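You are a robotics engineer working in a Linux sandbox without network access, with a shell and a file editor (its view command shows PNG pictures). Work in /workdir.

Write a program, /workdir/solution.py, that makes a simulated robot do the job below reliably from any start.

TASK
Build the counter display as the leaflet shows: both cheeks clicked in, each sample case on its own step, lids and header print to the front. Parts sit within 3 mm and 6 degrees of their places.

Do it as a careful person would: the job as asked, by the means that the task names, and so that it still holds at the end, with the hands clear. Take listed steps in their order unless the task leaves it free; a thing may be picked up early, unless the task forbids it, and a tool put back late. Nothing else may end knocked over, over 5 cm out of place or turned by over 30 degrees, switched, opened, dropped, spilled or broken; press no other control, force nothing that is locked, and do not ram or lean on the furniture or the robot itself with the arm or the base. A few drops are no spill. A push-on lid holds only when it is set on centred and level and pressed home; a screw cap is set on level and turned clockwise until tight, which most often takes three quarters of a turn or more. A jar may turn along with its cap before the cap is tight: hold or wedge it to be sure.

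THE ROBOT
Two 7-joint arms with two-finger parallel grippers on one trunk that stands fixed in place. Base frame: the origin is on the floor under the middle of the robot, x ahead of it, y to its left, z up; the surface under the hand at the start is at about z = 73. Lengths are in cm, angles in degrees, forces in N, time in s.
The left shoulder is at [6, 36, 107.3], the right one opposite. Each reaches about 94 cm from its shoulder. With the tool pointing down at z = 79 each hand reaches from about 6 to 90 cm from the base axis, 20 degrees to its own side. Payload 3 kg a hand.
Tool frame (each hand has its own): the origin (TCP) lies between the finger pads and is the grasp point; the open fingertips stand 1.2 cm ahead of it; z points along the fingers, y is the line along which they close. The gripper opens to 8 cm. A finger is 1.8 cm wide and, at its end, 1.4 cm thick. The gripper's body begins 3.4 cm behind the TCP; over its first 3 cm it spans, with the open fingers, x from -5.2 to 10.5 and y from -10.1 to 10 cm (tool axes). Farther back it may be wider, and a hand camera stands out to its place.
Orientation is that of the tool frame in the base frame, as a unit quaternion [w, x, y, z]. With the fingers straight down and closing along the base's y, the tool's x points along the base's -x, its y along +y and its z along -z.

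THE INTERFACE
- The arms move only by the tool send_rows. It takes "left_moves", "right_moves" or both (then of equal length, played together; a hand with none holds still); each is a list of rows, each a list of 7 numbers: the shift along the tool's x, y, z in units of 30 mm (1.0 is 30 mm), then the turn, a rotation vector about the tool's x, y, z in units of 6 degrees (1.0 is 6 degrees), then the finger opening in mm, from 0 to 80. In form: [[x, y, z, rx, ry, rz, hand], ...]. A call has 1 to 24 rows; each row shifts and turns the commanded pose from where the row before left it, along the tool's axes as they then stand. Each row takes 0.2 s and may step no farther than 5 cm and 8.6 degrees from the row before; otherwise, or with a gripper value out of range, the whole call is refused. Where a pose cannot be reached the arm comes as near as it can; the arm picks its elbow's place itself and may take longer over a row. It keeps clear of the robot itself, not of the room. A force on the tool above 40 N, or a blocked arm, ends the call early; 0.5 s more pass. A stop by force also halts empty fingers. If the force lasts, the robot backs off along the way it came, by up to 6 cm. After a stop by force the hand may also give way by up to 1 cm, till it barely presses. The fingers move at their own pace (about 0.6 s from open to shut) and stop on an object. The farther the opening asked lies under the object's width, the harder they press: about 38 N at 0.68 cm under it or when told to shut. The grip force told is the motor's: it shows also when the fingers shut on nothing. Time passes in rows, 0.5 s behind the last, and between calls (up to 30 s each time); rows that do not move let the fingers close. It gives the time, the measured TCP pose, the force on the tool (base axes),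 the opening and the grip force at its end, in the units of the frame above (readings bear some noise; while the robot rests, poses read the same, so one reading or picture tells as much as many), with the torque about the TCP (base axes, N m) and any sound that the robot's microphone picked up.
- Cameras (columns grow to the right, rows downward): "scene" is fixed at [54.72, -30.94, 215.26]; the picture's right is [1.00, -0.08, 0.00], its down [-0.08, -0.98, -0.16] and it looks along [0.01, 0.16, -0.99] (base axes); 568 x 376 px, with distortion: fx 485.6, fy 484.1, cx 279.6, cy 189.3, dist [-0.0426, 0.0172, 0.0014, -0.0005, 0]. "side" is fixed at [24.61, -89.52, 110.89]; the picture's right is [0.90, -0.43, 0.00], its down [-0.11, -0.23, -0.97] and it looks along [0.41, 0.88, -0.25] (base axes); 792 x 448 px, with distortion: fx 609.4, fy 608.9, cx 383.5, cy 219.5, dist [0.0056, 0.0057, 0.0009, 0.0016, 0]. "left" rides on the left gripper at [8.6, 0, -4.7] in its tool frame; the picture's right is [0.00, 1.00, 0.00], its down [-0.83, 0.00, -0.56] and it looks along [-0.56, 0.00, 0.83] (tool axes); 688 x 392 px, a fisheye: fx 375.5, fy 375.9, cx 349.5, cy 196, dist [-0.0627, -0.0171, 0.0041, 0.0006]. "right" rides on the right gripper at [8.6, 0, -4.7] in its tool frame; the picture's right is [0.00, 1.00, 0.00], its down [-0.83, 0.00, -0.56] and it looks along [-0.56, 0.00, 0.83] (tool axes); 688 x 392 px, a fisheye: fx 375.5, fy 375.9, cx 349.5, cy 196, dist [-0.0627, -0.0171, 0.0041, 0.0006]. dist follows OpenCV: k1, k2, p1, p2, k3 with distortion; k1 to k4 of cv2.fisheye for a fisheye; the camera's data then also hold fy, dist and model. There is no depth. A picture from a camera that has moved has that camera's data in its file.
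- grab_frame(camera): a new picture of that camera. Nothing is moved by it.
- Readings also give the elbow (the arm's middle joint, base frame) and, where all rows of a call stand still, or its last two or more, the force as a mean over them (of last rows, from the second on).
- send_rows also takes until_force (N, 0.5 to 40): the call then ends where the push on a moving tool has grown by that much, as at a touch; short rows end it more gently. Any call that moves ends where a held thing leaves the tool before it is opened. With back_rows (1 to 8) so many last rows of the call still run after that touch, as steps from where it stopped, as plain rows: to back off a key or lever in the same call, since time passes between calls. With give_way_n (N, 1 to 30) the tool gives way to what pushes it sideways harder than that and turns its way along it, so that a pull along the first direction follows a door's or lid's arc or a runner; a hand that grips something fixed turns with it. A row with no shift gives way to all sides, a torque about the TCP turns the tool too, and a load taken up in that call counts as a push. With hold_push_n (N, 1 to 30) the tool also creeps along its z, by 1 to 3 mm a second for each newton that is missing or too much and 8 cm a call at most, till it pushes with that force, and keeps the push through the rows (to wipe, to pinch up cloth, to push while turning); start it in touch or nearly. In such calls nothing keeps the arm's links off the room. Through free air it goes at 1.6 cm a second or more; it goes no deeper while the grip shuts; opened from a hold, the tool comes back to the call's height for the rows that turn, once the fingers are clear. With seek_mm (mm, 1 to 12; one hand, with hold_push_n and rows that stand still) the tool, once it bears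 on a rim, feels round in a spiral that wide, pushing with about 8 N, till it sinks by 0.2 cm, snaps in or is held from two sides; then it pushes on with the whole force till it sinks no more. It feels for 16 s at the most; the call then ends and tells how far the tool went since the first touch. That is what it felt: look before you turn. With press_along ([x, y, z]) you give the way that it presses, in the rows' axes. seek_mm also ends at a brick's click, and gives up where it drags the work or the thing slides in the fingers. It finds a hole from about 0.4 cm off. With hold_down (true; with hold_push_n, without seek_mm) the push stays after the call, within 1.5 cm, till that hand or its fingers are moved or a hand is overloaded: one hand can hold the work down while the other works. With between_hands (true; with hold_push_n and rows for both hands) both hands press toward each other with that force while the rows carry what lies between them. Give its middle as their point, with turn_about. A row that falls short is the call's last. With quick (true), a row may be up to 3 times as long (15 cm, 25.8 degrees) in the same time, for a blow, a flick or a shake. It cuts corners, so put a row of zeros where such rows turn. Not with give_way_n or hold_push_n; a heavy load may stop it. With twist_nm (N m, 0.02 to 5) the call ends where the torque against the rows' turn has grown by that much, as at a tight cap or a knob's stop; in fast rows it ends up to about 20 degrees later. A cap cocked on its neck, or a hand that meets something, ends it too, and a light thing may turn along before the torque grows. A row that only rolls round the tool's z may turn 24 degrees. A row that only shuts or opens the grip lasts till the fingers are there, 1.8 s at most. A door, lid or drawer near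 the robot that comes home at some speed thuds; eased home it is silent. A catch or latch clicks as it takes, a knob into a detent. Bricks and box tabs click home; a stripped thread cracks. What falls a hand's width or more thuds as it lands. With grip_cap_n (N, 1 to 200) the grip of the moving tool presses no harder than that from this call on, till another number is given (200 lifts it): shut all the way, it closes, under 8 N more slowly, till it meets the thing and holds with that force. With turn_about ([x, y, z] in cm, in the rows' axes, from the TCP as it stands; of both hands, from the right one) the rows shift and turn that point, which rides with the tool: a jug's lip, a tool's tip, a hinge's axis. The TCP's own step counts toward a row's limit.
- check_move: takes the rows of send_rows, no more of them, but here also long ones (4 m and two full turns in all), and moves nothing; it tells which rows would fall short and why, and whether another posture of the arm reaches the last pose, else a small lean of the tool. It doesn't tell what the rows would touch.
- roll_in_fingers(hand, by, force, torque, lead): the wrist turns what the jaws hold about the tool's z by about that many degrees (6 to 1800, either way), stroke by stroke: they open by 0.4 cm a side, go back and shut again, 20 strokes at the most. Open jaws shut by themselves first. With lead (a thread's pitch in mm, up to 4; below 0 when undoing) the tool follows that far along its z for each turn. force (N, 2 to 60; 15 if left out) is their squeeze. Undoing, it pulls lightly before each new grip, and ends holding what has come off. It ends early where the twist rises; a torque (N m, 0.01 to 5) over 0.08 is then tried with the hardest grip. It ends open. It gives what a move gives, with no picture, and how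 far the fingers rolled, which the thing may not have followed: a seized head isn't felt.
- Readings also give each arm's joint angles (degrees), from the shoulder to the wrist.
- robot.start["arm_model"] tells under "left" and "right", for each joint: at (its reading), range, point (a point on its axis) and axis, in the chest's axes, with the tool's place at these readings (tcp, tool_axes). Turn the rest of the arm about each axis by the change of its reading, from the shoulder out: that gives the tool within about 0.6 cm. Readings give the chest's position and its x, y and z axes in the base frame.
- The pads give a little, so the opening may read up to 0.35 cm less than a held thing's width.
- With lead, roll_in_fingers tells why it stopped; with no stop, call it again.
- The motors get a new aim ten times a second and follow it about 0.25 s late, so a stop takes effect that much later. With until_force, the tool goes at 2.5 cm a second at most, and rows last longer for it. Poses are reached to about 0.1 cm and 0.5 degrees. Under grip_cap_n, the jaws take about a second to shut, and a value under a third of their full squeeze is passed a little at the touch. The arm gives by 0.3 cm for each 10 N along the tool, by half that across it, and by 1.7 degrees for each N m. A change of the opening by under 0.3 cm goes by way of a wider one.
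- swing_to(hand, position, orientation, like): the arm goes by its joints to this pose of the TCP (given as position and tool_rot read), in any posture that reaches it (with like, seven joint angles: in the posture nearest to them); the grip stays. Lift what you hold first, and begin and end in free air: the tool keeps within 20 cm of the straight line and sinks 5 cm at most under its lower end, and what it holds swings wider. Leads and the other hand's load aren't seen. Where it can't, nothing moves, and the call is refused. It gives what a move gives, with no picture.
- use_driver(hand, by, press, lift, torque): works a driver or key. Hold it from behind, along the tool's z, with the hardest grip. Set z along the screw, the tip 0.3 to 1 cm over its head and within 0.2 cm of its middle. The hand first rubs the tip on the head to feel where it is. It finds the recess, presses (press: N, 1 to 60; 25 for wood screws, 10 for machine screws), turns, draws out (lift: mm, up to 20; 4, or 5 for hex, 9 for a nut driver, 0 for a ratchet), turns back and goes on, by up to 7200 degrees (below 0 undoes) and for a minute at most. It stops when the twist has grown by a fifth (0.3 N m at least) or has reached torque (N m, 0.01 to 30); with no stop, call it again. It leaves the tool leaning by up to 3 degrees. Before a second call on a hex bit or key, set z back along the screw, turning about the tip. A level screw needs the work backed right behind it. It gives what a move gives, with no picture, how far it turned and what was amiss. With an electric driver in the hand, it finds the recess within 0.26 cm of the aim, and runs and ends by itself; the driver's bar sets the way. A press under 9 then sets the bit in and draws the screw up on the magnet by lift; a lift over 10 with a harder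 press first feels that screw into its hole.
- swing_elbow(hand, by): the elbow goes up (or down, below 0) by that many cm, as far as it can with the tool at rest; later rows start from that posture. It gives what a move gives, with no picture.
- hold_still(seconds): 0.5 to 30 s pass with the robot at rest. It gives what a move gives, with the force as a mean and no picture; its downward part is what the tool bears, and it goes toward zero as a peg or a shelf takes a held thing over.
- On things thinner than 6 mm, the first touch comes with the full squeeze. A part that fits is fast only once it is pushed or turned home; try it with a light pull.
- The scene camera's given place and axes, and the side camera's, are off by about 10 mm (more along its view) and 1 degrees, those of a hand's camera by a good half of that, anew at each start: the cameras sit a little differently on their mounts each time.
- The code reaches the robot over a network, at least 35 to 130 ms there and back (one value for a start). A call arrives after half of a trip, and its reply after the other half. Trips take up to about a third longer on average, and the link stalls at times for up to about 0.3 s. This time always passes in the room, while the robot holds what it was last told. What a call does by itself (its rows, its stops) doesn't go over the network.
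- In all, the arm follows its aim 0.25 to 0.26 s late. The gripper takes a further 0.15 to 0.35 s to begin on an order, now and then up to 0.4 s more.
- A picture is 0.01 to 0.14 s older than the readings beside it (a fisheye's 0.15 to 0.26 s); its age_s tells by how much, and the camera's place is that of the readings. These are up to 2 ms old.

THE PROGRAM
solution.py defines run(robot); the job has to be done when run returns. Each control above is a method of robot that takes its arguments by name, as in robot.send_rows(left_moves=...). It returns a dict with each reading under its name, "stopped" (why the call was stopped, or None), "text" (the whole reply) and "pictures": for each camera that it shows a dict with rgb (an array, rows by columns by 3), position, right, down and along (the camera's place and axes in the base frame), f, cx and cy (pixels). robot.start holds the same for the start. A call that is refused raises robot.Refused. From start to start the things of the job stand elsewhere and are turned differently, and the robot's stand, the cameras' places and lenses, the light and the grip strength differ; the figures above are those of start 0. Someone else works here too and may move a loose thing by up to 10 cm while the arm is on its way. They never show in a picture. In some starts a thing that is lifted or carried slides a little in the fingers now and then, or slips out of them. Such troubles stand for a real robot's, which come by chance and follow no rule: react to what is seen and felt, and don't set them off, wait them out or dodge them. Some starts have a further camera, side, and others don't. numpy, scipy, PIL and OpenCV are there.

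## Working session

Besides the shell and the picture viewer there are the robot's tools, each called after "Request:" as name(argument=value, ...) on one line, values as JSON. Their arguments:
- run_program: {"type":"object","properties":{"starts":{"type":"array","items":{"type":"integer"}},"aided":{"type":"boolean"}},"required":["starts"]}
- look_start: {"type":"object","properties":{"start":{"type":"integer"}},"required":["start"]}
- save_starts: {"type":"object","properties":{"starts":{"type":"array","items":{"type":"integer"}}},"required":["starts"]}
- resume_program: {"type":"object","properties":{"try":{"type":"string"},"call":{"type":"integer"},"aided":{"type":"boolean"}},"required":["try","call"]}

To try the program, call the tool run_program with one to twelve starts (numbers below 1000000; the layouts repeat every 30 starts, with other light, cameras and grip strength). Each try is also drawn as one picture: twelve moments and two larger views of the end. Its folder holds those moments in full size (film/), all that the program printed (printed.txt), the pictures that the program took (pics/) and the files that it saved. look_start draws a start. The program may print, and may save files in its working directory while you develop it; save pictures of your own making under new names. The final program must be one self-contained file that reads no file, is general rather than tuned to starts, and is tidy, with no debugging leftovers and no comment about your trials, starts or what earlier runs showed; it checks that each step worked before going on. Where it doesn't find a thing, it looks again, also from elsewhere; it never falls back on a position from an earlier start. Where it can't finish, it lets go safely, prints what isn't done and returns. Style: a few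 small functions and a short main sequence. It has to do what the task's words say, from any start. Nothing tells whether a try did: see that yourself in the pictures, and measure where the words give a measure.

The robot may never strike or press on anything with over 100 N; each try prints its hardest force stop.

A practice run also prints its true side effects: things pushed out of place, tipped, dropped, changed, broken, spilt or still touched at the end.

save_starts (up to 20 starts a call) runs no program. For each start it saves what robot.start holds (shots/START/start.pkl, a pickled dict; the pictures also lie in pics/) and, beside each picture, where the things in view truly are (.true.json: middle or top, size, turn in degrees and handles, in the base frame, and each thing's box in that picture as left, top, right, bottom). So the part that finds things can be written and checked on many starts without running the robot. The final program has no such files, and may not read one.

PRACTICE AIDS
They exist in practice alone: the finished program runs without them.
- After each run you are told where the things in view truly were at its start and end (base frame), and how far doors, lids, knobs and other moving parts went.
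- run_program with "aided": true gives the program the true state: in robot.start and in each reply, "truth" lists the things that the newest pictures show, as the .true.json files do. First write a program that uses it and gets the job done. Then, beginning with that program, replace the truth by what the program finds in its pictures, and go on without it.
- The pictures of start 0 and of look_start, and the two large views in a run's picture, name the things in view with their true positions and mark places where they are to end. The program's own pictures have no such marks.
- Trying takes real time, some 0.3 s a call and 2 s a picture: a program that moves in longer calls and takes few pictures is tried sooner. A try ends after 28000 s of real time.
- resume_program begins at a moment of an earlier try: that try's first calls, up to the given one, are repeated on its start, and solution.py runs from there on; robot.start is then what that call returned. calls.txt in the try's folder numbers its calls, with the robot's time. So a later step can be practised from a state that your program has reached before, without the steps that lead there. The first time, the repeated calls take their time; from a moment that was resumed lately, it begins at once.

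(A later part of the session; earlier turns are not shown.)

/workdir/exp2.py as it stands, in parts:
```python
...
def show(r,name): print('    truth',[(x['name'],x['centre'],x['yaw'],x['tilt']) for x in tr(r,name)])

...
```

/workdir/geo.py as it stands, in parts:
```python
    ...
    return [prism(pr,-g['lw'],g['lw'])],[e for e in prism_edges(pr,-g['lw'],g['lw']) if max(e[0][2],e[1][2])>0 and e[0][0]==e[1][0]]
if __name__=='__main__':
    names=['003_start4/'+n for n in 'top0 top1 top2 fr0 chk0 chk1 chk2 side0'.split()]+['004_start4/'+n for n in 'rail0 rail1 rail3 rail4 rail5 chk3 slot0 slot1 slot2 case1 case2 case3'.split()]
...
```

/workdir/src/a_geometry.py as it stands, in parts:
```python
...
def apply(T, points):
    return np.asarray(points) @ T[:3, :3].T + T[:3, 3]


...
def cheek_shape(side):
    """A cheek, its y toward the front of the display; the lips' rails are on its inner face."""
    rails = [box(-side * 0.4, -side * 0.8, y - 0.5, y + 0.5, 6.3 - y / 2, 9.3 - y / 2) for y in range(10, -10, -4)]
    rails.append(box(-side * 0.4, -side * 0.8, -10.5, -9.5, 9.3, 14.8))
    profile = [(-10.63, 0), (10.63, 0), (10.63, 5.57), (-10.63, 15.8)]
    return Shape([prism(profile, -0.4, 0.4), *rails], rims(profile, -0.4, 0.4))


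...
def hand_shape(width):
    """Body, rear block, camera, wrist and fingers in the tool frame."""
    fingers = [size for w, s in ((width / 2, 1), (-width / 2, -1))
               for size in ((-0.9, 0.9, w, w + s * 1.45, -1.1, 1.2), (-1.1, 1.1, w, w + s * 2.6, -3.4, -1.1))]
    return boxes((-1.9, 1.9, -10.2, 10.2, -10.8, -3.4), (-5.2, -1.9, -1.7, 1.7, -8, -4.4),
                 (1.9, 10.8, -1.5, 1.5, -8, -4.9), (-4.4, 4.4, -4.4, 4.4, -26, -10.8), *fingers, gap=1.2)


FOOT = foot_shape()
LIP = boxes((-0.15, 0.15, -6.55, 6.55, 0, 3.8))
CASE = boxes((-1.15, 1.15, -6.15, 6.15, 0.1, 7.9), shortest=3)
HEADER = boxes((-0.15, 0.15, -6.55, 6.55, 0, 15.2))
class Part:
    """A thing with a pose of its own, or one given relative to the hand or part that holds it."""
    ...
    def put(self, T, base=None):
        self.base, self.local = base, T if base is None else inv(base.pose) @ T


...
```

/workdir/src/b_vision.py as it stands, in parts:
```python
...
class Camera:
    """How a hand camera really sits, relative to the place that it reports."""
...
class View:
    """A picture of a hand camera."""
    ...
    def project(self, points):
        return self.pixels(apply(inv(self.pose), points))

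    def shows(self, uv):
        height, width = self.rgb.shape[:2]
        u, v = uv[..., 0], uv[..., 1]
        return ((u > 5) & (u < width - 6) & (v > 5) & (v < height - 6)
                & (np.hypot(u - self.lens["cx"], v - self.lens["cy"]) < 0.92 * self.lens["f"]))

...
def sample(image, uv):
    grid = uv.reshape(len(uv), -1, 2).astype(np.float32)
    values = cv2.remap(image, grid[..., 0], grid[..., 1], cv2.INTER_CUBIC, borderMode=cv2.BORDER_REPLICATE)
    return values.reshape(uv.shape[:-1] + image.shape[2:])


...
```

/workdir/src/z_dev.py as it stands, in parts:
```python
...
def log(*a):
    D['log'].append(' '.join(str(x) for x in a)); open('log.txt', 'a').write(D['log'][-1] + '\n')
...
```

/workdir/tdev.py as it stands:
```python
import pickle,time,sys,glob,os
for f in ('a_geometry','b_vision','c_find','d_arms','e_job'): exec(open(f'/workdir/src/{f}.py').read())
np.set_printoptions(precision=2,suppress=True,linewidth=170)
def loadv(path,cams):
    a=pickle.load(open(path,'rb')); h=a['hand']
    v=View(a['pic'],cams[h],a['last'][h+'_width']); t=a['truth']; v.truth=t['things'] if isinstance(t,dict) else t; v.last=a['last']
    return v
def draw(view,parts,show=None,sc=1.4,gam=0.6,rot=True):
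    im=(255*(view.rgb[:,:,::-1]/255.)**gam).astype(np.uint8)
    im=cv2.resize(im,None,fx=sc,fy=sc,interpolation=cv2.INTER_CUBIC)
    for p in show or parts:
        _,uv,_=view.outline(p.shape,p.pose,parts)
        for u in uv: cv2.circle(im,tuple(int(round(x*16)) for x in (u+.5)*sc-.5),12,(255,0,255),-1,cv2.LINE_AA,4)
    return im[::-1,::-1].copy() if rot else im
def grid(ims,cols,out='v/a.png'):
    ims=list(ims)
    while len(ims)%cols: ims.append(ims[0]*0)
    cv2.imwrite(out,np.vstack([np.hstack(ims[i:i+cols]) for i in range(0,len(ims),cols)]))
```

```bash
cd /workdir; cat > lg.sh <<'EOF'
#!/bin/sh
# lg.sh run from_pic to_pic
awk -v a=$2 -v b=${3:-999} '/^pic /{n=$2} n>=a&&n<=b' runs/$1/log.txt | grep -v '^  File\|^    [a-z_^~]\{2\}\|^Traceback' | sed 's/  */ /g; s/\[ /[/g; s/\. /. /g' | cut -c1-${4:-250}
EOF
chmod +x lg.sh; grep "fit\|search" runs/007_start23/log.txt | sed 's/  */ /g' | cut -c1-220 | head -32; echo; ./lg.sh 007_start23 19; echo; ./lg.sh 007_start14 19; echo;  ./lg.sh 007_start0 19; echo; ./lg.sh 007_start22 19
```

```text
 search foot moved [ 10. -10. 0. 0. 0. 0.]
 search left cheek moved [-1.5 0. 0. 0. 0. 0. ]
 search right cheek moved [1.5 0. 0. 0. 0. 0. ]
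 fit survey_foot foot [3, 4, 5, 6, 7, 1] moved [ 0.76 0.49 -0.12 -0. 0. 0.13] err [-0.04 -0.01 -0.12 0.13 0. ] sup [0.97 0.96 0.98 0.75 0.87 0.97]
 fit survey_foot foot [3, 4, 5, 6, 7, 1] moved [ 0. -0. -0.08 -0. 0. 0.04] err [-0.03 -0.02 -0.19 0.17 0. ] sup [0.97 0.96 0.97 0.69 0.95 0.97]
 fit survey_foot foot [8, 9, 10, 11, 12, 2] moved [-0.04 0.11 0.04 0. 0. -0.22] err [-0.07 0.1 -0.15 -0.06 0. ] sup [0.97 0.93 0.95 0.93 0.92 0.93]
 fit survey_foot foot [8, 9, 10, 11, 12, 2] moved [-0.01 -0. 0.02 0. 0. 0.01] err [-0.08 0.1 -0.13 -0.05 0. ] sup [0.97 0.93 0.95 0.93 0.92 0.94]
 search left cheek moved [0.45 0.3 0. 0. 0. 0. ]
 fit survey_foot left cheek [3, 4, 5, 6, 7, 8, 9, 10, 11, 12] moved [ 0.1 -0.07 -0. 0. -0.12 -0. ] err [-0.03 0.03 -0. -0. 0. ] sup [0.62 0.69 0.73 0.33 0.7 0.67 0.72 0.61 0.76 0.88]
 search right cheek moved [0.6 0.3 0. 0. 0. 0. ]
 fit survey_foot right cheek [3, 4, 5, 6, 7, 8, 9, 10, 11, 12] moved [-0.11 -0.1 -0.02 0. 0.59 -0.24] err [-0. 0.08 -0.02 -0.24 0. ] sup [0.81 0.75 0.77 0.56 0.88 0.87 0.75 0.63 0.57 0.79]
 fit survey_foot foot [3, 4, 5, 6, 7, 8, 9, 10, 11, 12] moved [ 0.03 -0.03 0.01 0. -0. 0.02] err [-0.05 0.07 -0.12 -0.03 0. ] sup [0.97 0.92 0.97 0.91 0.76 0.97 0.93 0.96 0.93 0.92]
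 search header moved [ 9.6 -0.6 0. 0. 0. 0. ]
 search header moved [-0.2 0. 0. 0. 0. 0. ]
 fit survey_plates header [13, 14, 15, 1] moved [ 0.12 0.01 0. -0. -0.1 -0.02] err [ 0.16 -0.03 -0.12 -0.05 1. ] sup [0.76 0.83 0.79 0.82]
 fit survey_cases black case [16, 17, 18] moved [ 0.04 -0.32 -0. 0. 0. -0.65] err [-2.98 9.92 -0.12 3.33 0. ] sup [0.26 0.39 0.11]
 fit survey_cases red case [16, 17, 18] moved [-0. -0.25 -0.01 -0. 0. -2.01] err [ 0.04 0.02 -0.13 -0.03 0. ] sup [0.89 0.92 0.89]
 fit survey_cases yellow case [16, 17, 18] moved [-0.09 -0.28 0.01 -0. 0. -0.21] err [-0.16 0.09 -0.11 -0.24 0. ] sup [0.9 0.86 0.79]
 fit survey_cases green case [16, 17, 18] moved [-0.04 -0.14 -0. -0. -0. 1.21] err [ 0.09 0.03 -0.12 0.18 0. ] sup [0.82 0.85 0.57]
 fit survey_cases blue case [16, 17, 18] moved [-0.2 -0.22 0.01 -0. 0. -1.24] err [ 0.04 0.04 -0.11 -0.27 0. ] sup [0.55 0.6 0.87]
 fit pick left cheek [19] moved [-0.05 -0.03 -0. 0. -0.07 -0.23] err [-0. -0.03 -0. -0.23 0. ] sup [0.57]
 fit insert/gauge foot [20, 21] moved [-0.09 0.1 -0.03 0. 0. 0.05] err [-0.14 0.16 -0.15 0.02 0. ] sup [0. 0.72]
 search left cheek moved [ 0. -1.23 -0.46 -6. -0. 0. ]
 fit insert/gauge foot [20, 21] moved [ 0.02 -0.02 -0.03 0. 0. -0.02] err [-0.13 0.14 -0.18 -0. 0. ] sup [0. 0.71]
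 fit insert/gauge left cheek [20, 21] moved [-0.01 0.07 0.14 0.24 -0.06 0.05] err [ 0.35 -0.05 -0.15 0.05 0. ] sup [0. 0.7]
 fit insert/gauge foot [22, 23] moved [ 0.09 0.08 -0.03 0. 0. 0.34] err [-0.04 -0.07 -0.21 0.33 0. ] sup [0. 0.83]
 search left cheek moved [-0. -0.51 0.51 -3. -0. -0. ]
 fit insert/gauge foot [22, 23] moved [ 0.01 0.08 -0.01 0. -0. -0.12] err [-0.03 0. -0.22 0.21 0. ] sup [0. 0.88]
 fit insert/gauge left cheek [22, 23] moved [-0.01 0.04 0.09 0.85 -0.09 -0.02] err [ 0.56 -0.08 0.39 0.25 6. ] sup [0. 0.54]
 fit insert/gauge foot [24, 25] moved [-0.01 0.07 -0.01 0. -0. 0.14] err [-0.04 -0.03 -0.23 0.35 0. ] sup [0. 0.89]
 search left cheek moved [ 0. -0.4 0. -0. -0. -0. ]
 fit insert/gauge foot [24, 25] moved [ 0.01 0.01 -0.01 0. -0. -0.04] err [-0.03 -0.02 -0.24 0.31 0. ] sup [0. 0.89]

pic 19 left pick t 106.1
 fit pick left cheek [19] moved [-0.05 -0.03 -0. 0. -0.07 -0.23] err [-0. -0.03 -0. -0.23 0. ] sup [0.57]
 l pick 1 [71.62 4.94 86.31] e [0.12 -0.06 -0.09 -0.08 -0.06 -0.01] F [-0.4, 0.1, 0.1] [0.0, 0.02, -0.01] w 3.02 t 107.2 ["left joints allow a turn about the tool's z of: [270.0, -120.0]"]
 l pick 1 [71.46 5.08 86.4 ] e [0.08 0.02 -0.09 -0.17 -0.12 -0.02] F [-0.3, 0.3, -0.2] [0.02, 0.0, 0.02] w 3.02 t 108.0 ["left joints allow a turn about the tool's z of: [270.0, -120.0]"]
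 l pick 6 {'until_force': 4} [71.53 5.07 83.54] e [0.15 0.01 0.05 -0.18 -0.12 0.09] F [0.5, 0.1, 0.4] [0.01, 0.01, -0.04] w 3.02 t 109.9 ["left joints allow a turn about the tool's z of: [270.0, -120.0]"]
 l pick 4 [71.52 5.06 83.55] e [0.14 0. 0.06 -0.18 -0.12 0.09] F [0.5, -1.5, 0.2] [0.01, 0.03, 0.01] w 0.79 t 111.8 ["left joints allow a turn about the tool's z of: [270.0, -120.0]"]
 l insert 3 [71.53 5.13 94.91] e [0.15 0.07 0.03 -0.17 -0.12 -0.02] F [0.9, -0.5, -2.3] [-0.01, 0.04, -0.04] w 0.79 t 113.3 ["left joints allow a turn about the tool's z of: [270.0, -120.0]"]
 l insert 2 [72.58 -1.72 94.83] e [0.13 0.01 -0.05 0. -0.06 0.03] F [0.5, 0.6, -1.2] [-0.01, 0.03, -0.02] w 0.79 t 114.4 ["left joints allow a turn about the tool's z of: [270.0, -110.0]"]
 l insert 3 [72.39 -1.76 85.9 ] e [-0.06 -0.03 0.02 -0.11 -0.17 0.01] F [-0.5, -0.9, -2.1] [0.05, 0.0, 0.03] w 0.79 t 115.7 ["left joints allow a turn about the tool's z of: [270.0, -110.0]"]
 r insert/gauge 14 [57.12 -14.79 96.39] e [-0.05 0.01 -0.01 0.27 -0.09 -0.26] F [0.7, 0.1, 0.5] [0.0, 0.01, 0.01] w 8.0 t 119.2 ["right joints allow a turn about the tool's z of: [160.0, -240.0]"]
pic 20 right insert/gauge t 120.4
pic 21 left insert/gauge t 121.7
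 fit insert/gauge foot [20, 21] moved [-0.09 0.1 -0.03 0. 0. 0.05] err [-0.14 0.16 -0.15 0.02 0. ] sup [0. 0.72]
 search left cheek moved [0. -1.23 -0.46 -6. -0. 0. ]
 fit insert/gauge foot [20, 21] moved [0.02 -0.02 -0.03 0. 0. -0.02] err [-0.13 0.14 -0.18 -0. 0. ] sup [0. 0.71]
 fit insert/gauge left cheek [20, 21] moved [-0.01 0.07 0.14 0.24 -0.06 0.05] err [0.35 -0.05 -0.15 0.05 0. ] sup [0. 0.7]
 l insert 1 [72.05 -2.37 86.19] e [-0.14 -0.13 -0.05 -0.16 0.07 -0.08] F [0.1, -0.3, -2.2] [0.01, 0.02, 0.0] w 0.79 t 123.5 ["left joints allow a turn about the tool's z of: [270.0, -90.0]"]
 l insert 1 [72.26 -2.21 86.38] e [-0.08 -0.1 0.09 -0.22 -0.1 -0.04] F [-0.3, -1.2, -1.5] [-0.09, 0.03, -0.14] w 0.79 t 124.4 ["left joints allow a turn about the tool's z of: [260.0, -90.0]"]
 l insert 9 {'until_force': 4} [72.34 -2.13 85.12] e [0. -0.02 1.33 -0.24 -0.45 0.19] F [-0.7, -1.3, -1.8] [-0.08, 0.01, 0.01] w 0.79 t 126.3 ["left joints allow a turn about the tool's z of: [260.0, -90.0]", 'stopped in row 7 (left hand): touch']
 l insert 1 [72.18 -2.22 86.16] e [-0.01 0.02 -0.08 -0.08 0.18 0.27] F [-0.2, 0.4, -1.7] [-0.01, 0.02, 0.03] w 0.79 t 127.2 ["left joints allow a turn about the tool's z of: [260.0, -90.0]"]
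 r insert/gauge 1 [57.08 -15.19 96.2 ] e [-0.03 0.09 -0.04 0.18 -0.01 -0.07] F [-0.9, -0.3, 1.0] [0.0, 0.01, -0.02] w 8.0 t 128.1 ["right joints allow a turn about the tool's z of: [160.0, -240.0]"]
pic 22 right insert/gauge t 129.3
pic 23 left insert/gauge t 130.6
 fit insert/gauge foot [22, 23] moved [0.09 0.08 -0.03 0. 0. 0.34] err [-0.04 -0.07 -0.21 0.33 0. ] sup [0. 0.83]
 search left cheek moved [-0. -0.51 0.51 -3. -0. -0. ]
 fit insert/gauge foot [22, 23] moved [0.01 0.08 -0.01 0. -0. -0.12] err [-0.03 0. -0.22 0.21 0. ] sup [0. 0.88]
 fit insert/gauge left cheek [22, 23] moved [-0.01 0.04 0.09 0.85 -0.09 -0.02] err [0.56 -0.08 0.39 0.25 6. ] sup [0. 0.54]
 l insert 1 [72.19 -2.09 85.63] e [0.05 -0.03 0. -0.21 -0.13 -0.09] F [1.1, -1.3, -1.2] [-0.03, 0.04, -0.04] w 0.79 t 132.3 ["left joints allow a turn about the tool's z of: [260.0, -100.0]"]
 l insert 1 [72.19 -2.06 85.6 ] e [0.1 -0.03 -0.02 -0.31 -0.27 -0.06] F [-0.7, -1.8, -1.5] [-0.19, 0.05, -0.11] w 0.79 t 133.2 ["left joints allow a turn about the tool's z of: [260.0, -100.0]"]
 l insert 9 {'until_force': 4} [72.22 -1.97 85.53] e [0.13 0.06 2.41 -0.42 -0.38 -0.07] F [-0.8, -1.7, -0.3] [-0.14, -0.03, -0.04] w 0.79 t 134.4 ["left joints allow a turn about the tool's z of: [260.0, -100.0]", 'stopped in row 3 (left hand): touch
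 l insert 1 [72.22 -2. 85.54] e [0.08 0.06 -0.09 -0.11 -0.25 0.15] F [-0.4, -0.4, -1.6] [-0.11, 0.01, -0.05] w 0.79 t 135.3 ["left joints allow a turn about the tool's z of: [260.0, -100.0]"]
 r insert/gauge 1 [57.31 -15.08 96.21] e [-0.05 0.05 0.02 0.18 -0.01 -0.29] F [-0.6, 1.1, -0.2] [0.01, -0.02, -0.01] w 8.0 t 136.2 ["right joints allow a turn about the tool's z of: [40.0, -110.0]"]
pic 24 right insert/gauge t 137.3
pic 25 left insert/gauge t 138.6
 fit insert/gauge foot [24, 25] moved [-0.01 0.07 -0.01 0. -0. 0.14] err [-0.04 -0.03 -0.23 0.35 0. ] sup [0. 0.89]
 search left cheek moved [0. -0.4 0. -0. -0. -0. ]
 fit insert/gauge foot [24, 25] moved [0.01 0.01 -0.01 0. -0. -0.04] err [-0.03 -0.02 -0.24 0.31 0. ] sup [0. 0.89]
 fit insert/gauge left cheek [24, 25] moved [0. -0.06 -0.11 1.17 0.09 -0.03] err [1.16 -0.03 0.22 0.33 8. ] sup [0. 0.87]
 l insert 1 [71.54 -2.03 85.65] e [0.06 -0.02 -0.05 0.03 0. -0.08] F [0.3, -1.7, -2.8] [-0.19, 0.04, -0.08] w 0.79 t 140.4 ["left joints allow a turn about the tool's z of: [270.0, -100.0]"]
 l insert 1 [71.55 -2.03 85.67] e [0.13 -0.04 -0.08 0.06 0.01 -0.16] F [-0.5, -0.8, -1.4] [-0.08, 0.05, -0.06] w 0.79 t 141.3 ["left joints allow a turn about the tool's z of: [270.0, -100.0]"]
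 l insert 9 {'until_force': 4} [71.5 -2.01 85.31] e [0.08 -0.02 2.06 -0.17 -0.34 -0.18] F [-0.3, -2.5, -1.1] [-0.19, -0.04, -0.05] w 0.79 t 142.8 ["left joints allow a turn about the tool's z of: [270.0, -100.0]", 'stopped in row 4 (left hand): touch
 l insert 1 [71.57 -2.01 85.7 ] e [0.09 0. 0. 0.02 -0.11 0.03] F [-0.5, -0.2, -1.4] [0.02, 0.0, 0.01] w 0.79 t 143.6 ["left joints allow a turn about the tool's z of: [270.0, -100.0]"]
<run_path>.Trouble: the left cheek does not go in


pic 19 left pick t 97.7
 fit pick left cheek [19] moved [0.02 -0.03 -0. 0. 0.01 0.32] err [0.02 0.06 -0.03 0.48 0. ] sup [0.62]
 l pick 1 [51.54 5.06 86.4 ] e [0.02 -0.01 0.03 0.2 -0.17 -0.22] F [-1.9, -0.3, -0.4] [0.01, 0.0, -0.02] w 3.0 t 98.5 ["left joints allow a turn about the tool's z of: [290.0, -120.0]"]
 l pick 6 {'until_force': 4} [51.5 5.13 83.44] e [-0.02 0.06 0.07 0.2 -0.17 -0.22] F [0.4, 0.2, 0.3] [0.01, 0.02, -0.05] w 3.0 t 100.3 ["left joints allow a turn about the tool's z of: [300.0, -120.0]"]
 l pick 4 [51.47 5.06 83.47] e [-0.05 -0.01 0.1 -0.06 -0.17 -0.03] F [0.7, -1.4, 0.5] [-0.13, -0.14, -0.11] w 0.78 t 102.0 ["left joints allow a turn about the tool's z of: [300.0, -120.0]"]
 l insert 3 [51.48 5.09 95.05] e [-0.04 0.02 0.16 0.02 -0.17 0.22] F [-0.1, -0.7, 0.0] [-0.05, 0.0, 0.02] w 0.02 t 103.4 ["left joints allow a turn about the tool's z of: [290.0, -60.0]"]
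 l insert 2 [51.43 4.93 95.06] e [-1.05 6.71 0.17 -0.08 -0.17 0.46] F [1.3, -0.7, -0.4] [0.09, 0.03, -0.01] w 0.02 t 104.1 ["left joints allow a turn about the tool's z of: [290.0, -60.0]", 'stopped in row 1 (left hand): the held thing left the tool'
<run_path>.Trouble: the left hand did not get there: stopped in row 1 (left hand): the held thing left the tool; the commanded pose is now the measured one


pic 19 left pick t 100.6
 fit pick left cheek [19] moved [-0.01 -0. -0. -0. -0.01 -0.31] err [-0.22 0.17 -0.01 -0.17 0. ] sup [0.1]
<run_path>.Trouble: the left cheek is no longer where it was


pic 19 left pick t 100.4
 fit pick left cheek [19] moved [-0.03 -0.02 -0. -0. 0.16 -0.27] err [0.14 0.03 -0.03 -0.23 0. ] sup [0.69]
 l pick 1 [61.65 20. 86.46] e [0.01 -0.07 0.08 0.01 -0.17 0.12] F [-0.1, 0.5, 0.1] [-0.01, 0.02, 0.04] w 3.0 t 101.3 ["left joints allow a turn about the tool's z of: [270.0, -140.0]"]
 l pick 1 [61.67 20.14 86.35] e [0.04 0.01 0.06 0.01 -0.23 0.35] F [0.5, 0.4, 0.4] [-0.01, -0.02, -0.01] w 3.0 t 102.1 ["left joints allow a turn about the tool's z of: [270.0, -140.0]"]
 l pick 6 {'until_force': 4} [61.57 20.08 83.44] e [-0.06 -0.05 0.15 0.06 -0.12 0.01] F [1.2, -0.5, -0.7] [-0.01, 0.06, 0.03] w 3.0 t 103.9 ["left joints allow a turn about the tool's z of: [270.0, -150.0]"]
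 l pick 4 [61.56 20.06 83.46] e [-0.07 -0.07 0.17 -0.07 -0.12 0.11] F [-0.6, -1.1, 0.0] [-0.11, -0.03, 0.08] w 0.78 t 105.9 ["left joints allow a turn about the tool's z of: [270.0, -150.0]"]
 l insert 3 [61.68 20.39 94.9 ] e [0.05 0.26 0.03 0.06 0.01 0.01] F [-0.2, -0.1, -1.9] [0.03, 0.07, -0.01] w 0.78 t 107.3 ["left joints allow a turn about the tool's z of: [270.0, -90.0]"]
 l insert 2 [62.58 13.36 95. ] e [0.06 0.16 0.13 0.14 0.07 -0.18] F [-0.4, 1.1, -0.4] [-0.03, 0.02, -0.02] w 0.78 t 108.3 ["left joints allow a turn about the tool's z of: [270.0, -90.0]"]
 l insert 3 [62.35 13.19 85.88] e [-0.17 -0.01 0.01 0.04 -0.06 -0.31] F [-1.2, -0.5, -1.4] [0.02, 0.04, 0.01] w 0.78 t 109.5 ["left joints allow a turn about the tool's z of: [280.0, -130.0]"]
 r insert/gauge 14 [47.23 0.11 96.51] e [0.11 -0.06 0.13 0.12 -0.03 -0.27] F [0.5, 0.4, -0.1] [-0.03, -0.02, 0.03] w 8.02 t 113.3 ["right joints allow a turn about the tool's z of: [110.0, -260.0]"]
pic 20 right insert/gauge t 114.4
pic 21 left insert/gauge t 115.6
 fit insert/gauge foot [20, 21] moved [-0.01 -0. 0.04 -0. -0. 0.08] err [0.01 -0.01 -0.09 0.04 0. ] sup [0. 0.87]
 search left cheek moved [-0. 0.15 -0.68 4. 0. -0. ]
 fit insert/gauge foot [20, 21] moved [-0.02 0. 0.02 -0. -0. -0.01] err [-0.01 -0. -0.07 0.04 0. ] sup [0. 0.89]
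 fit insert/gauge left cheek [20, 21] moved [0.03 0.03 0.05 -1.76 -0.11 -0.06] err [0.19 -0.03 -0.6 -0.4 0. ] sup [0. 0.82]
 l insert 1 [62.2 12.6 86.56] e [-0.09 0.01 0.02 0.03 -0.37 -0.34] F [0.2, -0.1, -2.4] [-0.03, 0.02, -0.01] w 0.78 t 117.4 ["left joints allow a turn about the tool's z of: [280.0, -80.0]"]
 l insert 1 [62.31 12.61 86.56] e [-0.06 0.03 0.04 0.09 -0.03 -0.1 ] F [0.6, 0.2, -2.0] [-0.01, 0.06, -0.04] w 0.78 t 118.2 ["left joints allow a turn about the tool's z of: [280.0, -80.0]"]
 l insert 9 {'until_force': 4} [62.39 12.53 84.33] e [0.02 -0.05 0.31 0.11 0.19 -0.22] F [-2.1, -0.3, 0.3] [0.04, 0.35, -0.08] w 0.78 t 120.9 ["left joints allow a turn about the tool's z of: [280.0, -80.0]", 'stopped in row 9 (left hand): touch']
 l insert 9 {'until_force': 14} [62.45 12.52 84.18] e [0.08 -0.06 1.05 -0.02 -0.03 -0.12] F [1.0, -0.2, 0.8] [0.02, 0.0, -0.01] w 0.78 t 123.0 ["left joints allow a turn about the tool's z of: [280.0, -80.0]", 'stopped in row 8 (left hand): touch']
 l 4 [62.4 12.63 84.15] e [0.03 0.05 -0.03 -0.02 -0.03 -0.12] F [-0.7, 0.6, -0.9] [-0.01, 0.03, -0.03] w 3.02 t 124.8 ["left joints allow a turn about the tool's z of: [280.0, -80.0]"]
 l 2 [62.3 12.65 88.07] e [-0.07 0.07 -0.11 -0.01 -0.03 -0.23] F [-0.2, 0.1, -0.1] [-0.02, 0.0, 0.0] w 3.02 t 125.9 ["left joints allow a turn about the tool's z of: [280.0, -90.0]"]
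 r check_place 1 [47.46 -0.46 98. ] e [0.09 -0.06 0.02 0.05 0.09 -0.27] F [0.7, -0.4, -0.6] [-0.04, -0.04, 0.01] w 8.02 t 126.7 ["right joints allow a turn about the tool's z of: [110.0, -210.0]"]
pic 22 right check_place t 127.8
pic 23 left check_place t 129.0
 fit check_place foot [22, 23] moved [-0.03 0.01 -0. -0. 0. -0.07] err [-0.03 0.01 -0.08 -0.03 0. ] sup [0. 0.91]
 fit check_place left cheek [22, 23] moved [-0.08 0.05 0.1 0.01 0.42 -0.01] err [-0.18 0.09 -0.07 -0.04 1. ] sup [0. 0.8]
 ~~~~~~~~~~~^^^^^^^^^^^^^^^^^^^^^^^^^^^^^^^^^^^^^^^^^^^^^^^^^^^^^^^^^
 ~~~~~~~^^^^^^^^^^^^^^^^^^^^^^
<run_path>.Trouble: no hand can take the right cheek to its place
```

View /workdir/runs/007_start14/film.png

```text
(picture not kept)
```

```bash
cd /workdir; ls runs/007_start14 runs/007_start14/film; tail -5 runs/007_start14/calls.txt; cat > show.py <<'EOF'
# show.py run cols scale n1 n2 ... : pictures with the outlines as the program believed them when taken
from tdev import *
def shape_of(n):
    k=n.split()[-1]
    return {'foot':FOOT,'lip':LIP,'case':CASE,'header':HEADER}.get(k) or cheek_shape(1 if 'left' in n else -1)
def load(run,n,later=0):
    a=pickle.load(open(f'runs/{run}/p{n:03d}.pkl','rb')); ps,arms=a['state']
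    cam=Camera(); cam.local=arms[a['hand']][2]
    v=View(a['pic'],cam,a['last'][a['hand']+'_width']); v.truth=a['truth']; v.last=a['last']; v.tag=a['tag']; v.n=n
    A={h:Part(h,hand_shape(round(w,1)),T) for h,(T,w,c) in arms.items()}
    for h in A: A[h].camera=cam if h==a['hand'] else None
    P=[Part(nm,shape_of(nm),T) for nm,T,b in ps]
    for p,(nm,T,b) in zip(P,ps):
        if b: p.put(T,P[0] if b=='foot' else A[b])
    return v,P,A
if __name__=='__main__':
    ims=[]
    for n in sys.argv[4:]:
        run=sys.argv[1]
        if ':' in n: run,n=n.split(':')
        plain=n.endswith('p'); v,P,A=load(run,int(n.rstrip('p')))
        im=draw(v,[] if plain else P+[x for x in A.values() if x.camera is None],sc=float(sys.argv[3]))
        cv2.putText(im,f'{run} {n} {v.tag}',(5,15),0,.5,(0,255,255)); ims.append(im)
    grid(ims,int(sys.argv[2]))
EOF
python show.py 007_start23 2 1.4 20 21 007_start0:19 007_start0:5
```

```text
runs/007_start14:
calls.txt
film
film.png
log.txt
p001.pkl
p002.pkl
p003.pkl
p004.pkl
p005.pkl
p006.pkl
p007.pkl
p008.pkl
p009.pkl
p010.pkl
p011.pkl
p012.pkl
p013.pkl
p014.pkl
p015.pkl
p016.pkl
p017.pkl
p018.pkl
p019.pkl
pics
printed.txt
solution.py

runs/007_start14/film:
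00_0s.png
01_6s.png
02_21s.png
03_28s.png
04_40s.png
05_46s.png
06_57s.png
07_66s.png
08_79s.png
09_84s.png
10_102s.png
11_104s.png
62 98.5 s send_rows
63 100.3 s send_rows
64 102.0 s send_rows
65 103.4 s send_rows
66 104.1 s send_rows
```

View /workdir/v/a.png

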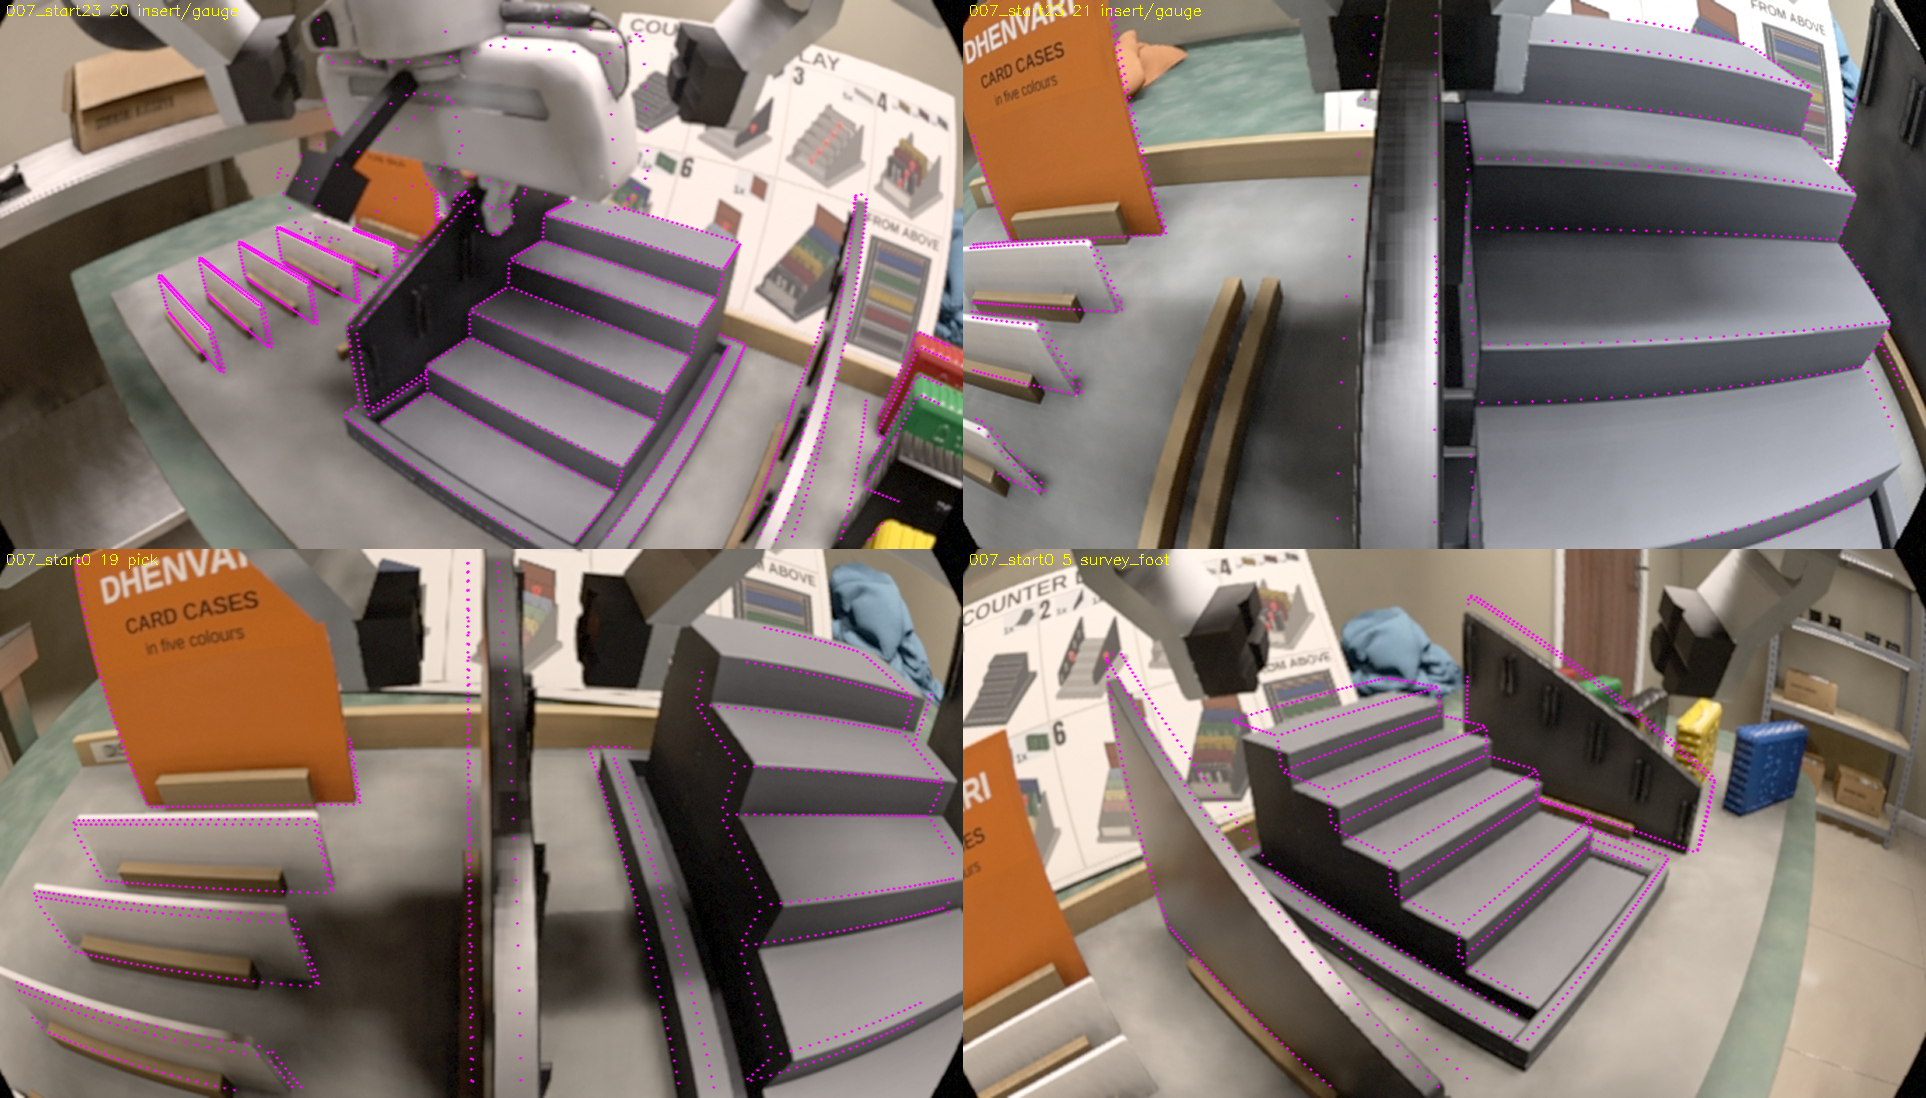

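```bash
cd /workdir; grep "fit\|search" runs/007_start0/log.txt | sed 's/  */ /g' | cut -c1-220 | head -16; for s in 0 14 22; do grep "fit survey_cases" runs/007_start$s/log.txt | sed 's/  */ /g; s/moved.*err//' | cut -c18-220; done; grep -v "^ *\(fit\|search\)" runs/007_start0/log.txt | sed 's/  */ /g; s/F \[.*w 8//' | cut -c1-200 | sed -n 5,16p
```

```text
 search foot moved [ 5. -9. 0. 0. 0. 0.]
 search left cheek moved [-2. 2. 0. 0. 0. 0.]
 search right cheek moved [1.5 2. 0. 0. 0. 0. ]
 fit survey_foot foot [3, 4, 5, 6, 7, 1] moved [ 0.46 -0.06 -0.02 0. 0. 0.32] err [-0.34 0.44 -0.02 0.32 0. ] sup [0.71 0.54 0.39 0.93 0.88 0.7 ]
 fit survey_foot foot [3, 4, 5, 6, 7, 1] moved [ 0.05 -0.06 -0.04 0. 0. -0.05] err [-0.29 0.38 -0.06 0.28 0. ] sup [0.64 0.56 0.46 0.94 0.91 0.69]
 fit survey_foot foot [3, 4, 5, 6, 7, 1] moved [ 0.31 -0.01 -0.01 0. -0. 0.42] err [-0.49 0.49 -0.01 0.42 0. ] sup [0.46 0.45 0.21 0.76 0.79 0.71]
 fit survey_foot foot [3, 4, 5, 6, 7, 1] moved [ 0.07 0.01 -0.13 0. 0. -0.16] err [-0.42 0.5 -0.14 0.26 0. ] sup [0.7 0.53 0.37 0.94 0.78 0.7 ]
 fit survey_foot foot [3, 4, 5, 6, 7, 1] moved [-0.2 -0.12 0.02 -0. 0. 0.42] err [-1. 0.38 0.02 0.42 0. ] sup [0.64 0.37 0.25 0.65 0.41 0.62]
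 fit survey_foot foot [3, 4, 5, 6, 7, 1] moved [-0.01 0.03 0.01 -0. 0. -0.03] err [-1.01 0.41 0.03 0.39 0. ] sup [0.64 0.32 0.25 0.66 0.39 0.64]
 fit survey_foot foot [8, 9, 10, 11, 12, 2] moved [ 0.26 -0.16 -0.07 -0. 0. -0.13] err [-0.03 0.23 -0.13 0.14 0. ] sup [0.97 0.95 0.84 0.8 0.82 0.97]
 fit survey_foot foot [8, 9, 10, 11, 12, 2] moved [ 0.05 -0.09 0.03 0. 0. -0.06] err [ 0.02 0.14 -0.09 0.08 0. ] sup [0.97 0.95 0.97 0.92 0.94 0.97]
 search left cheek moved [ 0.15 -1.5 0. 0. 0. 0. ]
 fit survey_foot left cheek [3, 4, 5, 6, 7, 8, 9, 10, 11, 12] moved [ 0.01 -0.08 -0.01 -0. 0.17 0.14] err [-0.22 0.18 -0.01 0.14 0. ] sup [0.5 0.32 0.57 0.53 0.46 0.91 0.71 0.57 0.38 0.75]
 search right cheek moved [-0.3 -1.5 0. 0. 0. 0. ]
 fit survey_foot right cheek [3, 4, 5, 6, 7, 8, 9, 10, 11, 12] moved [-0.02 -0.23 -0.01 0. 0.21 -0.13] err [-0.07 0.21 -0.01 -0.13 0. ] sup [0.7 0.57 0.67 0.8 0.7 0.72 0.71 0.69 0.6 0.81]
 fit survey_foot foot [3, 4, 5, 6, 7, 8, 9, 10, 11, 12] moved [-0.01 -0.01 0.02 0. -0. -0.14] err [ 0. 0.13 -0.07 -0.05 0. ] sup [0.57 0.3 0.45 0.42 0.46 0.98 0.94 0.97 0.92 0.95]
 black case [16, 17, 18]  [ 0.8 0.25 -0.07 7.16 0. ] sup [0.54 0.44 0.45]
 red case [16, 17, 18]  [ 0.11 -0.02 -0.07 -0.1 0. ] sup [0.89 0.91 0.88]
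 yellow case [16, 17, 18]  [ 0.13 0.09 -0.08 0.1 0. ] sup [0.84 0.84 0.92]
 green case [16, 17, 18]  [ 0.15 0.06 -0.07 0.25 0. ] sup [0.89 0.91 0.64]
 blue case [16, 17, 18]  [ 0.17 0.13 -0.08 0.41 0. ] sup [0.42 0.73 0.92]
 black case [16, 17, 18]  [ 0.91 0.03 -0.11 8.55 0. ] sup [0.36 0.52 0.44]
 red case [16, 17, 18]  [ 0.09 -0.12 -0.11 0.11 0. ] sup [0.89 0.9 0.76]
 yellow case [16, 17, 18]  [ 0.06 0.01 -0.1 -0.18 0. ] sup [0.91 0.76 0.7 ]
 green case [16, 17, 18]  [ 0.12 -0.02 -0.11 0.32 0. ] sup [0.89 0.84 0.53]
 blue case [16, 17, 18]  [ 0.11 0.2 -0.1 0.31 0. ] sup [0.61 0.66 0.55]
 black case [16, 17, 18]  [-3.2 11.48 -0.13 -3.2 0. ] sup [0.12 0.4 0.06]
 red case [16, 17, 18]  [-0.03 0. -0.14 -0.02 0. ] sup [0.77 0.9 0.9 ]
 yellow case [16, 17, 18]  [ 0.1 -0.04 -0.12 -0.04 0. ] sup [0.76 0.84 0.81]
 green case [16, 17, 18]  [-0.06 -0.02 -0.14 -0.27 0. ] sup [0.9 0.79 0.4 ]
 blue case [16, 17, 18]  [ 0.1 -0.03 -0.13 -0.03 0. ] sup [0.69 0.63 0.81]
 r survey_foot 6 [ 45.05 -42.02 110.01] e [ 0.05 -0.02 0.01 0.34 0. 0. ] .0 t 9.3 ["right joints allow a turn about the tool's z of: [180.0, -250.0]"]
 l survey_foot 11 [ 53.89 -14.86 96.63] e [-0.04 -0.05 0.06 0.16 0.06 -0.07] .03 t 12.1 ["left joints allow a turn about the tool's z of: [320.0, -30.0]"]
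pic 3 left survey_foot t 13.1
 l survey_foot 8 [62.29 -9. 97.13] e [ 0.08 0. 0.2 -0.24 0.17 -0.08] .03 t 15.4 ["left joints allow a turn about the tool's z of: [260.0, -80.0]"]
pic 4 left survey_foot t 16.4
 l survey_foot 13 [56.33 3.88 92.17] e [ 0.09 0.06 0.09 0.11 -0.15 -0.07] .03 t 19.7 ["left joints allow a turn about the tool's z of: [240.0, -180.0]"]
pic 5 left survey_foot t 20.7
 l survey_foot 10 [65.03 -2.38 95.89] e [0.03 0.04 0.06 0.08 0.08 0.08] .03 t 23.4 ["left joints allow a turn about the tool's z of: [180.0, -170.0]"]
pic 6 left survey_foot t 24.4
 l survey_foot 3 [63.02 -2.57 97.99] e [ 0.02 0.04 0. -0.14 -0.19 0.13] .03 t 26.5 ["left joints allow a turn about the tool's z of: [180.0, -160.0]"]
pic 7 left survey_foot t 27.5
 l survey_foot 15 [ 44.94 41.92 110.06] e [-0.06 -0.08 0.06 0.34 -0.23 -0.11] .03 t 37.0 ["left joints allow a turn about the tool's z of: [260.0, -180.0]"]
```

```bash
cd /workdir; cat > t8.py <<'EOF'
from show import *
ims=[]
for s in (0,14,23,22):
    for n in (16,17,18):
        v,P,A=load(f'007_start{s}',n)
        X,Y=np.meshgrid(np.arange(16,-22,-.125),np.arange(-14,-40,-.125),indexing='ij')
        uv=v.project(apply(P[0].pose,np.stack([X,Y,0*X+7.9],-1))); im=sample(v.rgb,uv)*v.shows(uv)[...,None]
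        ims.append(im.clip(0,255).astype(np.uint8)[:,:,::-1])
grid(ims,6)
EOF
python t8.py
```

```text
(no output)
```

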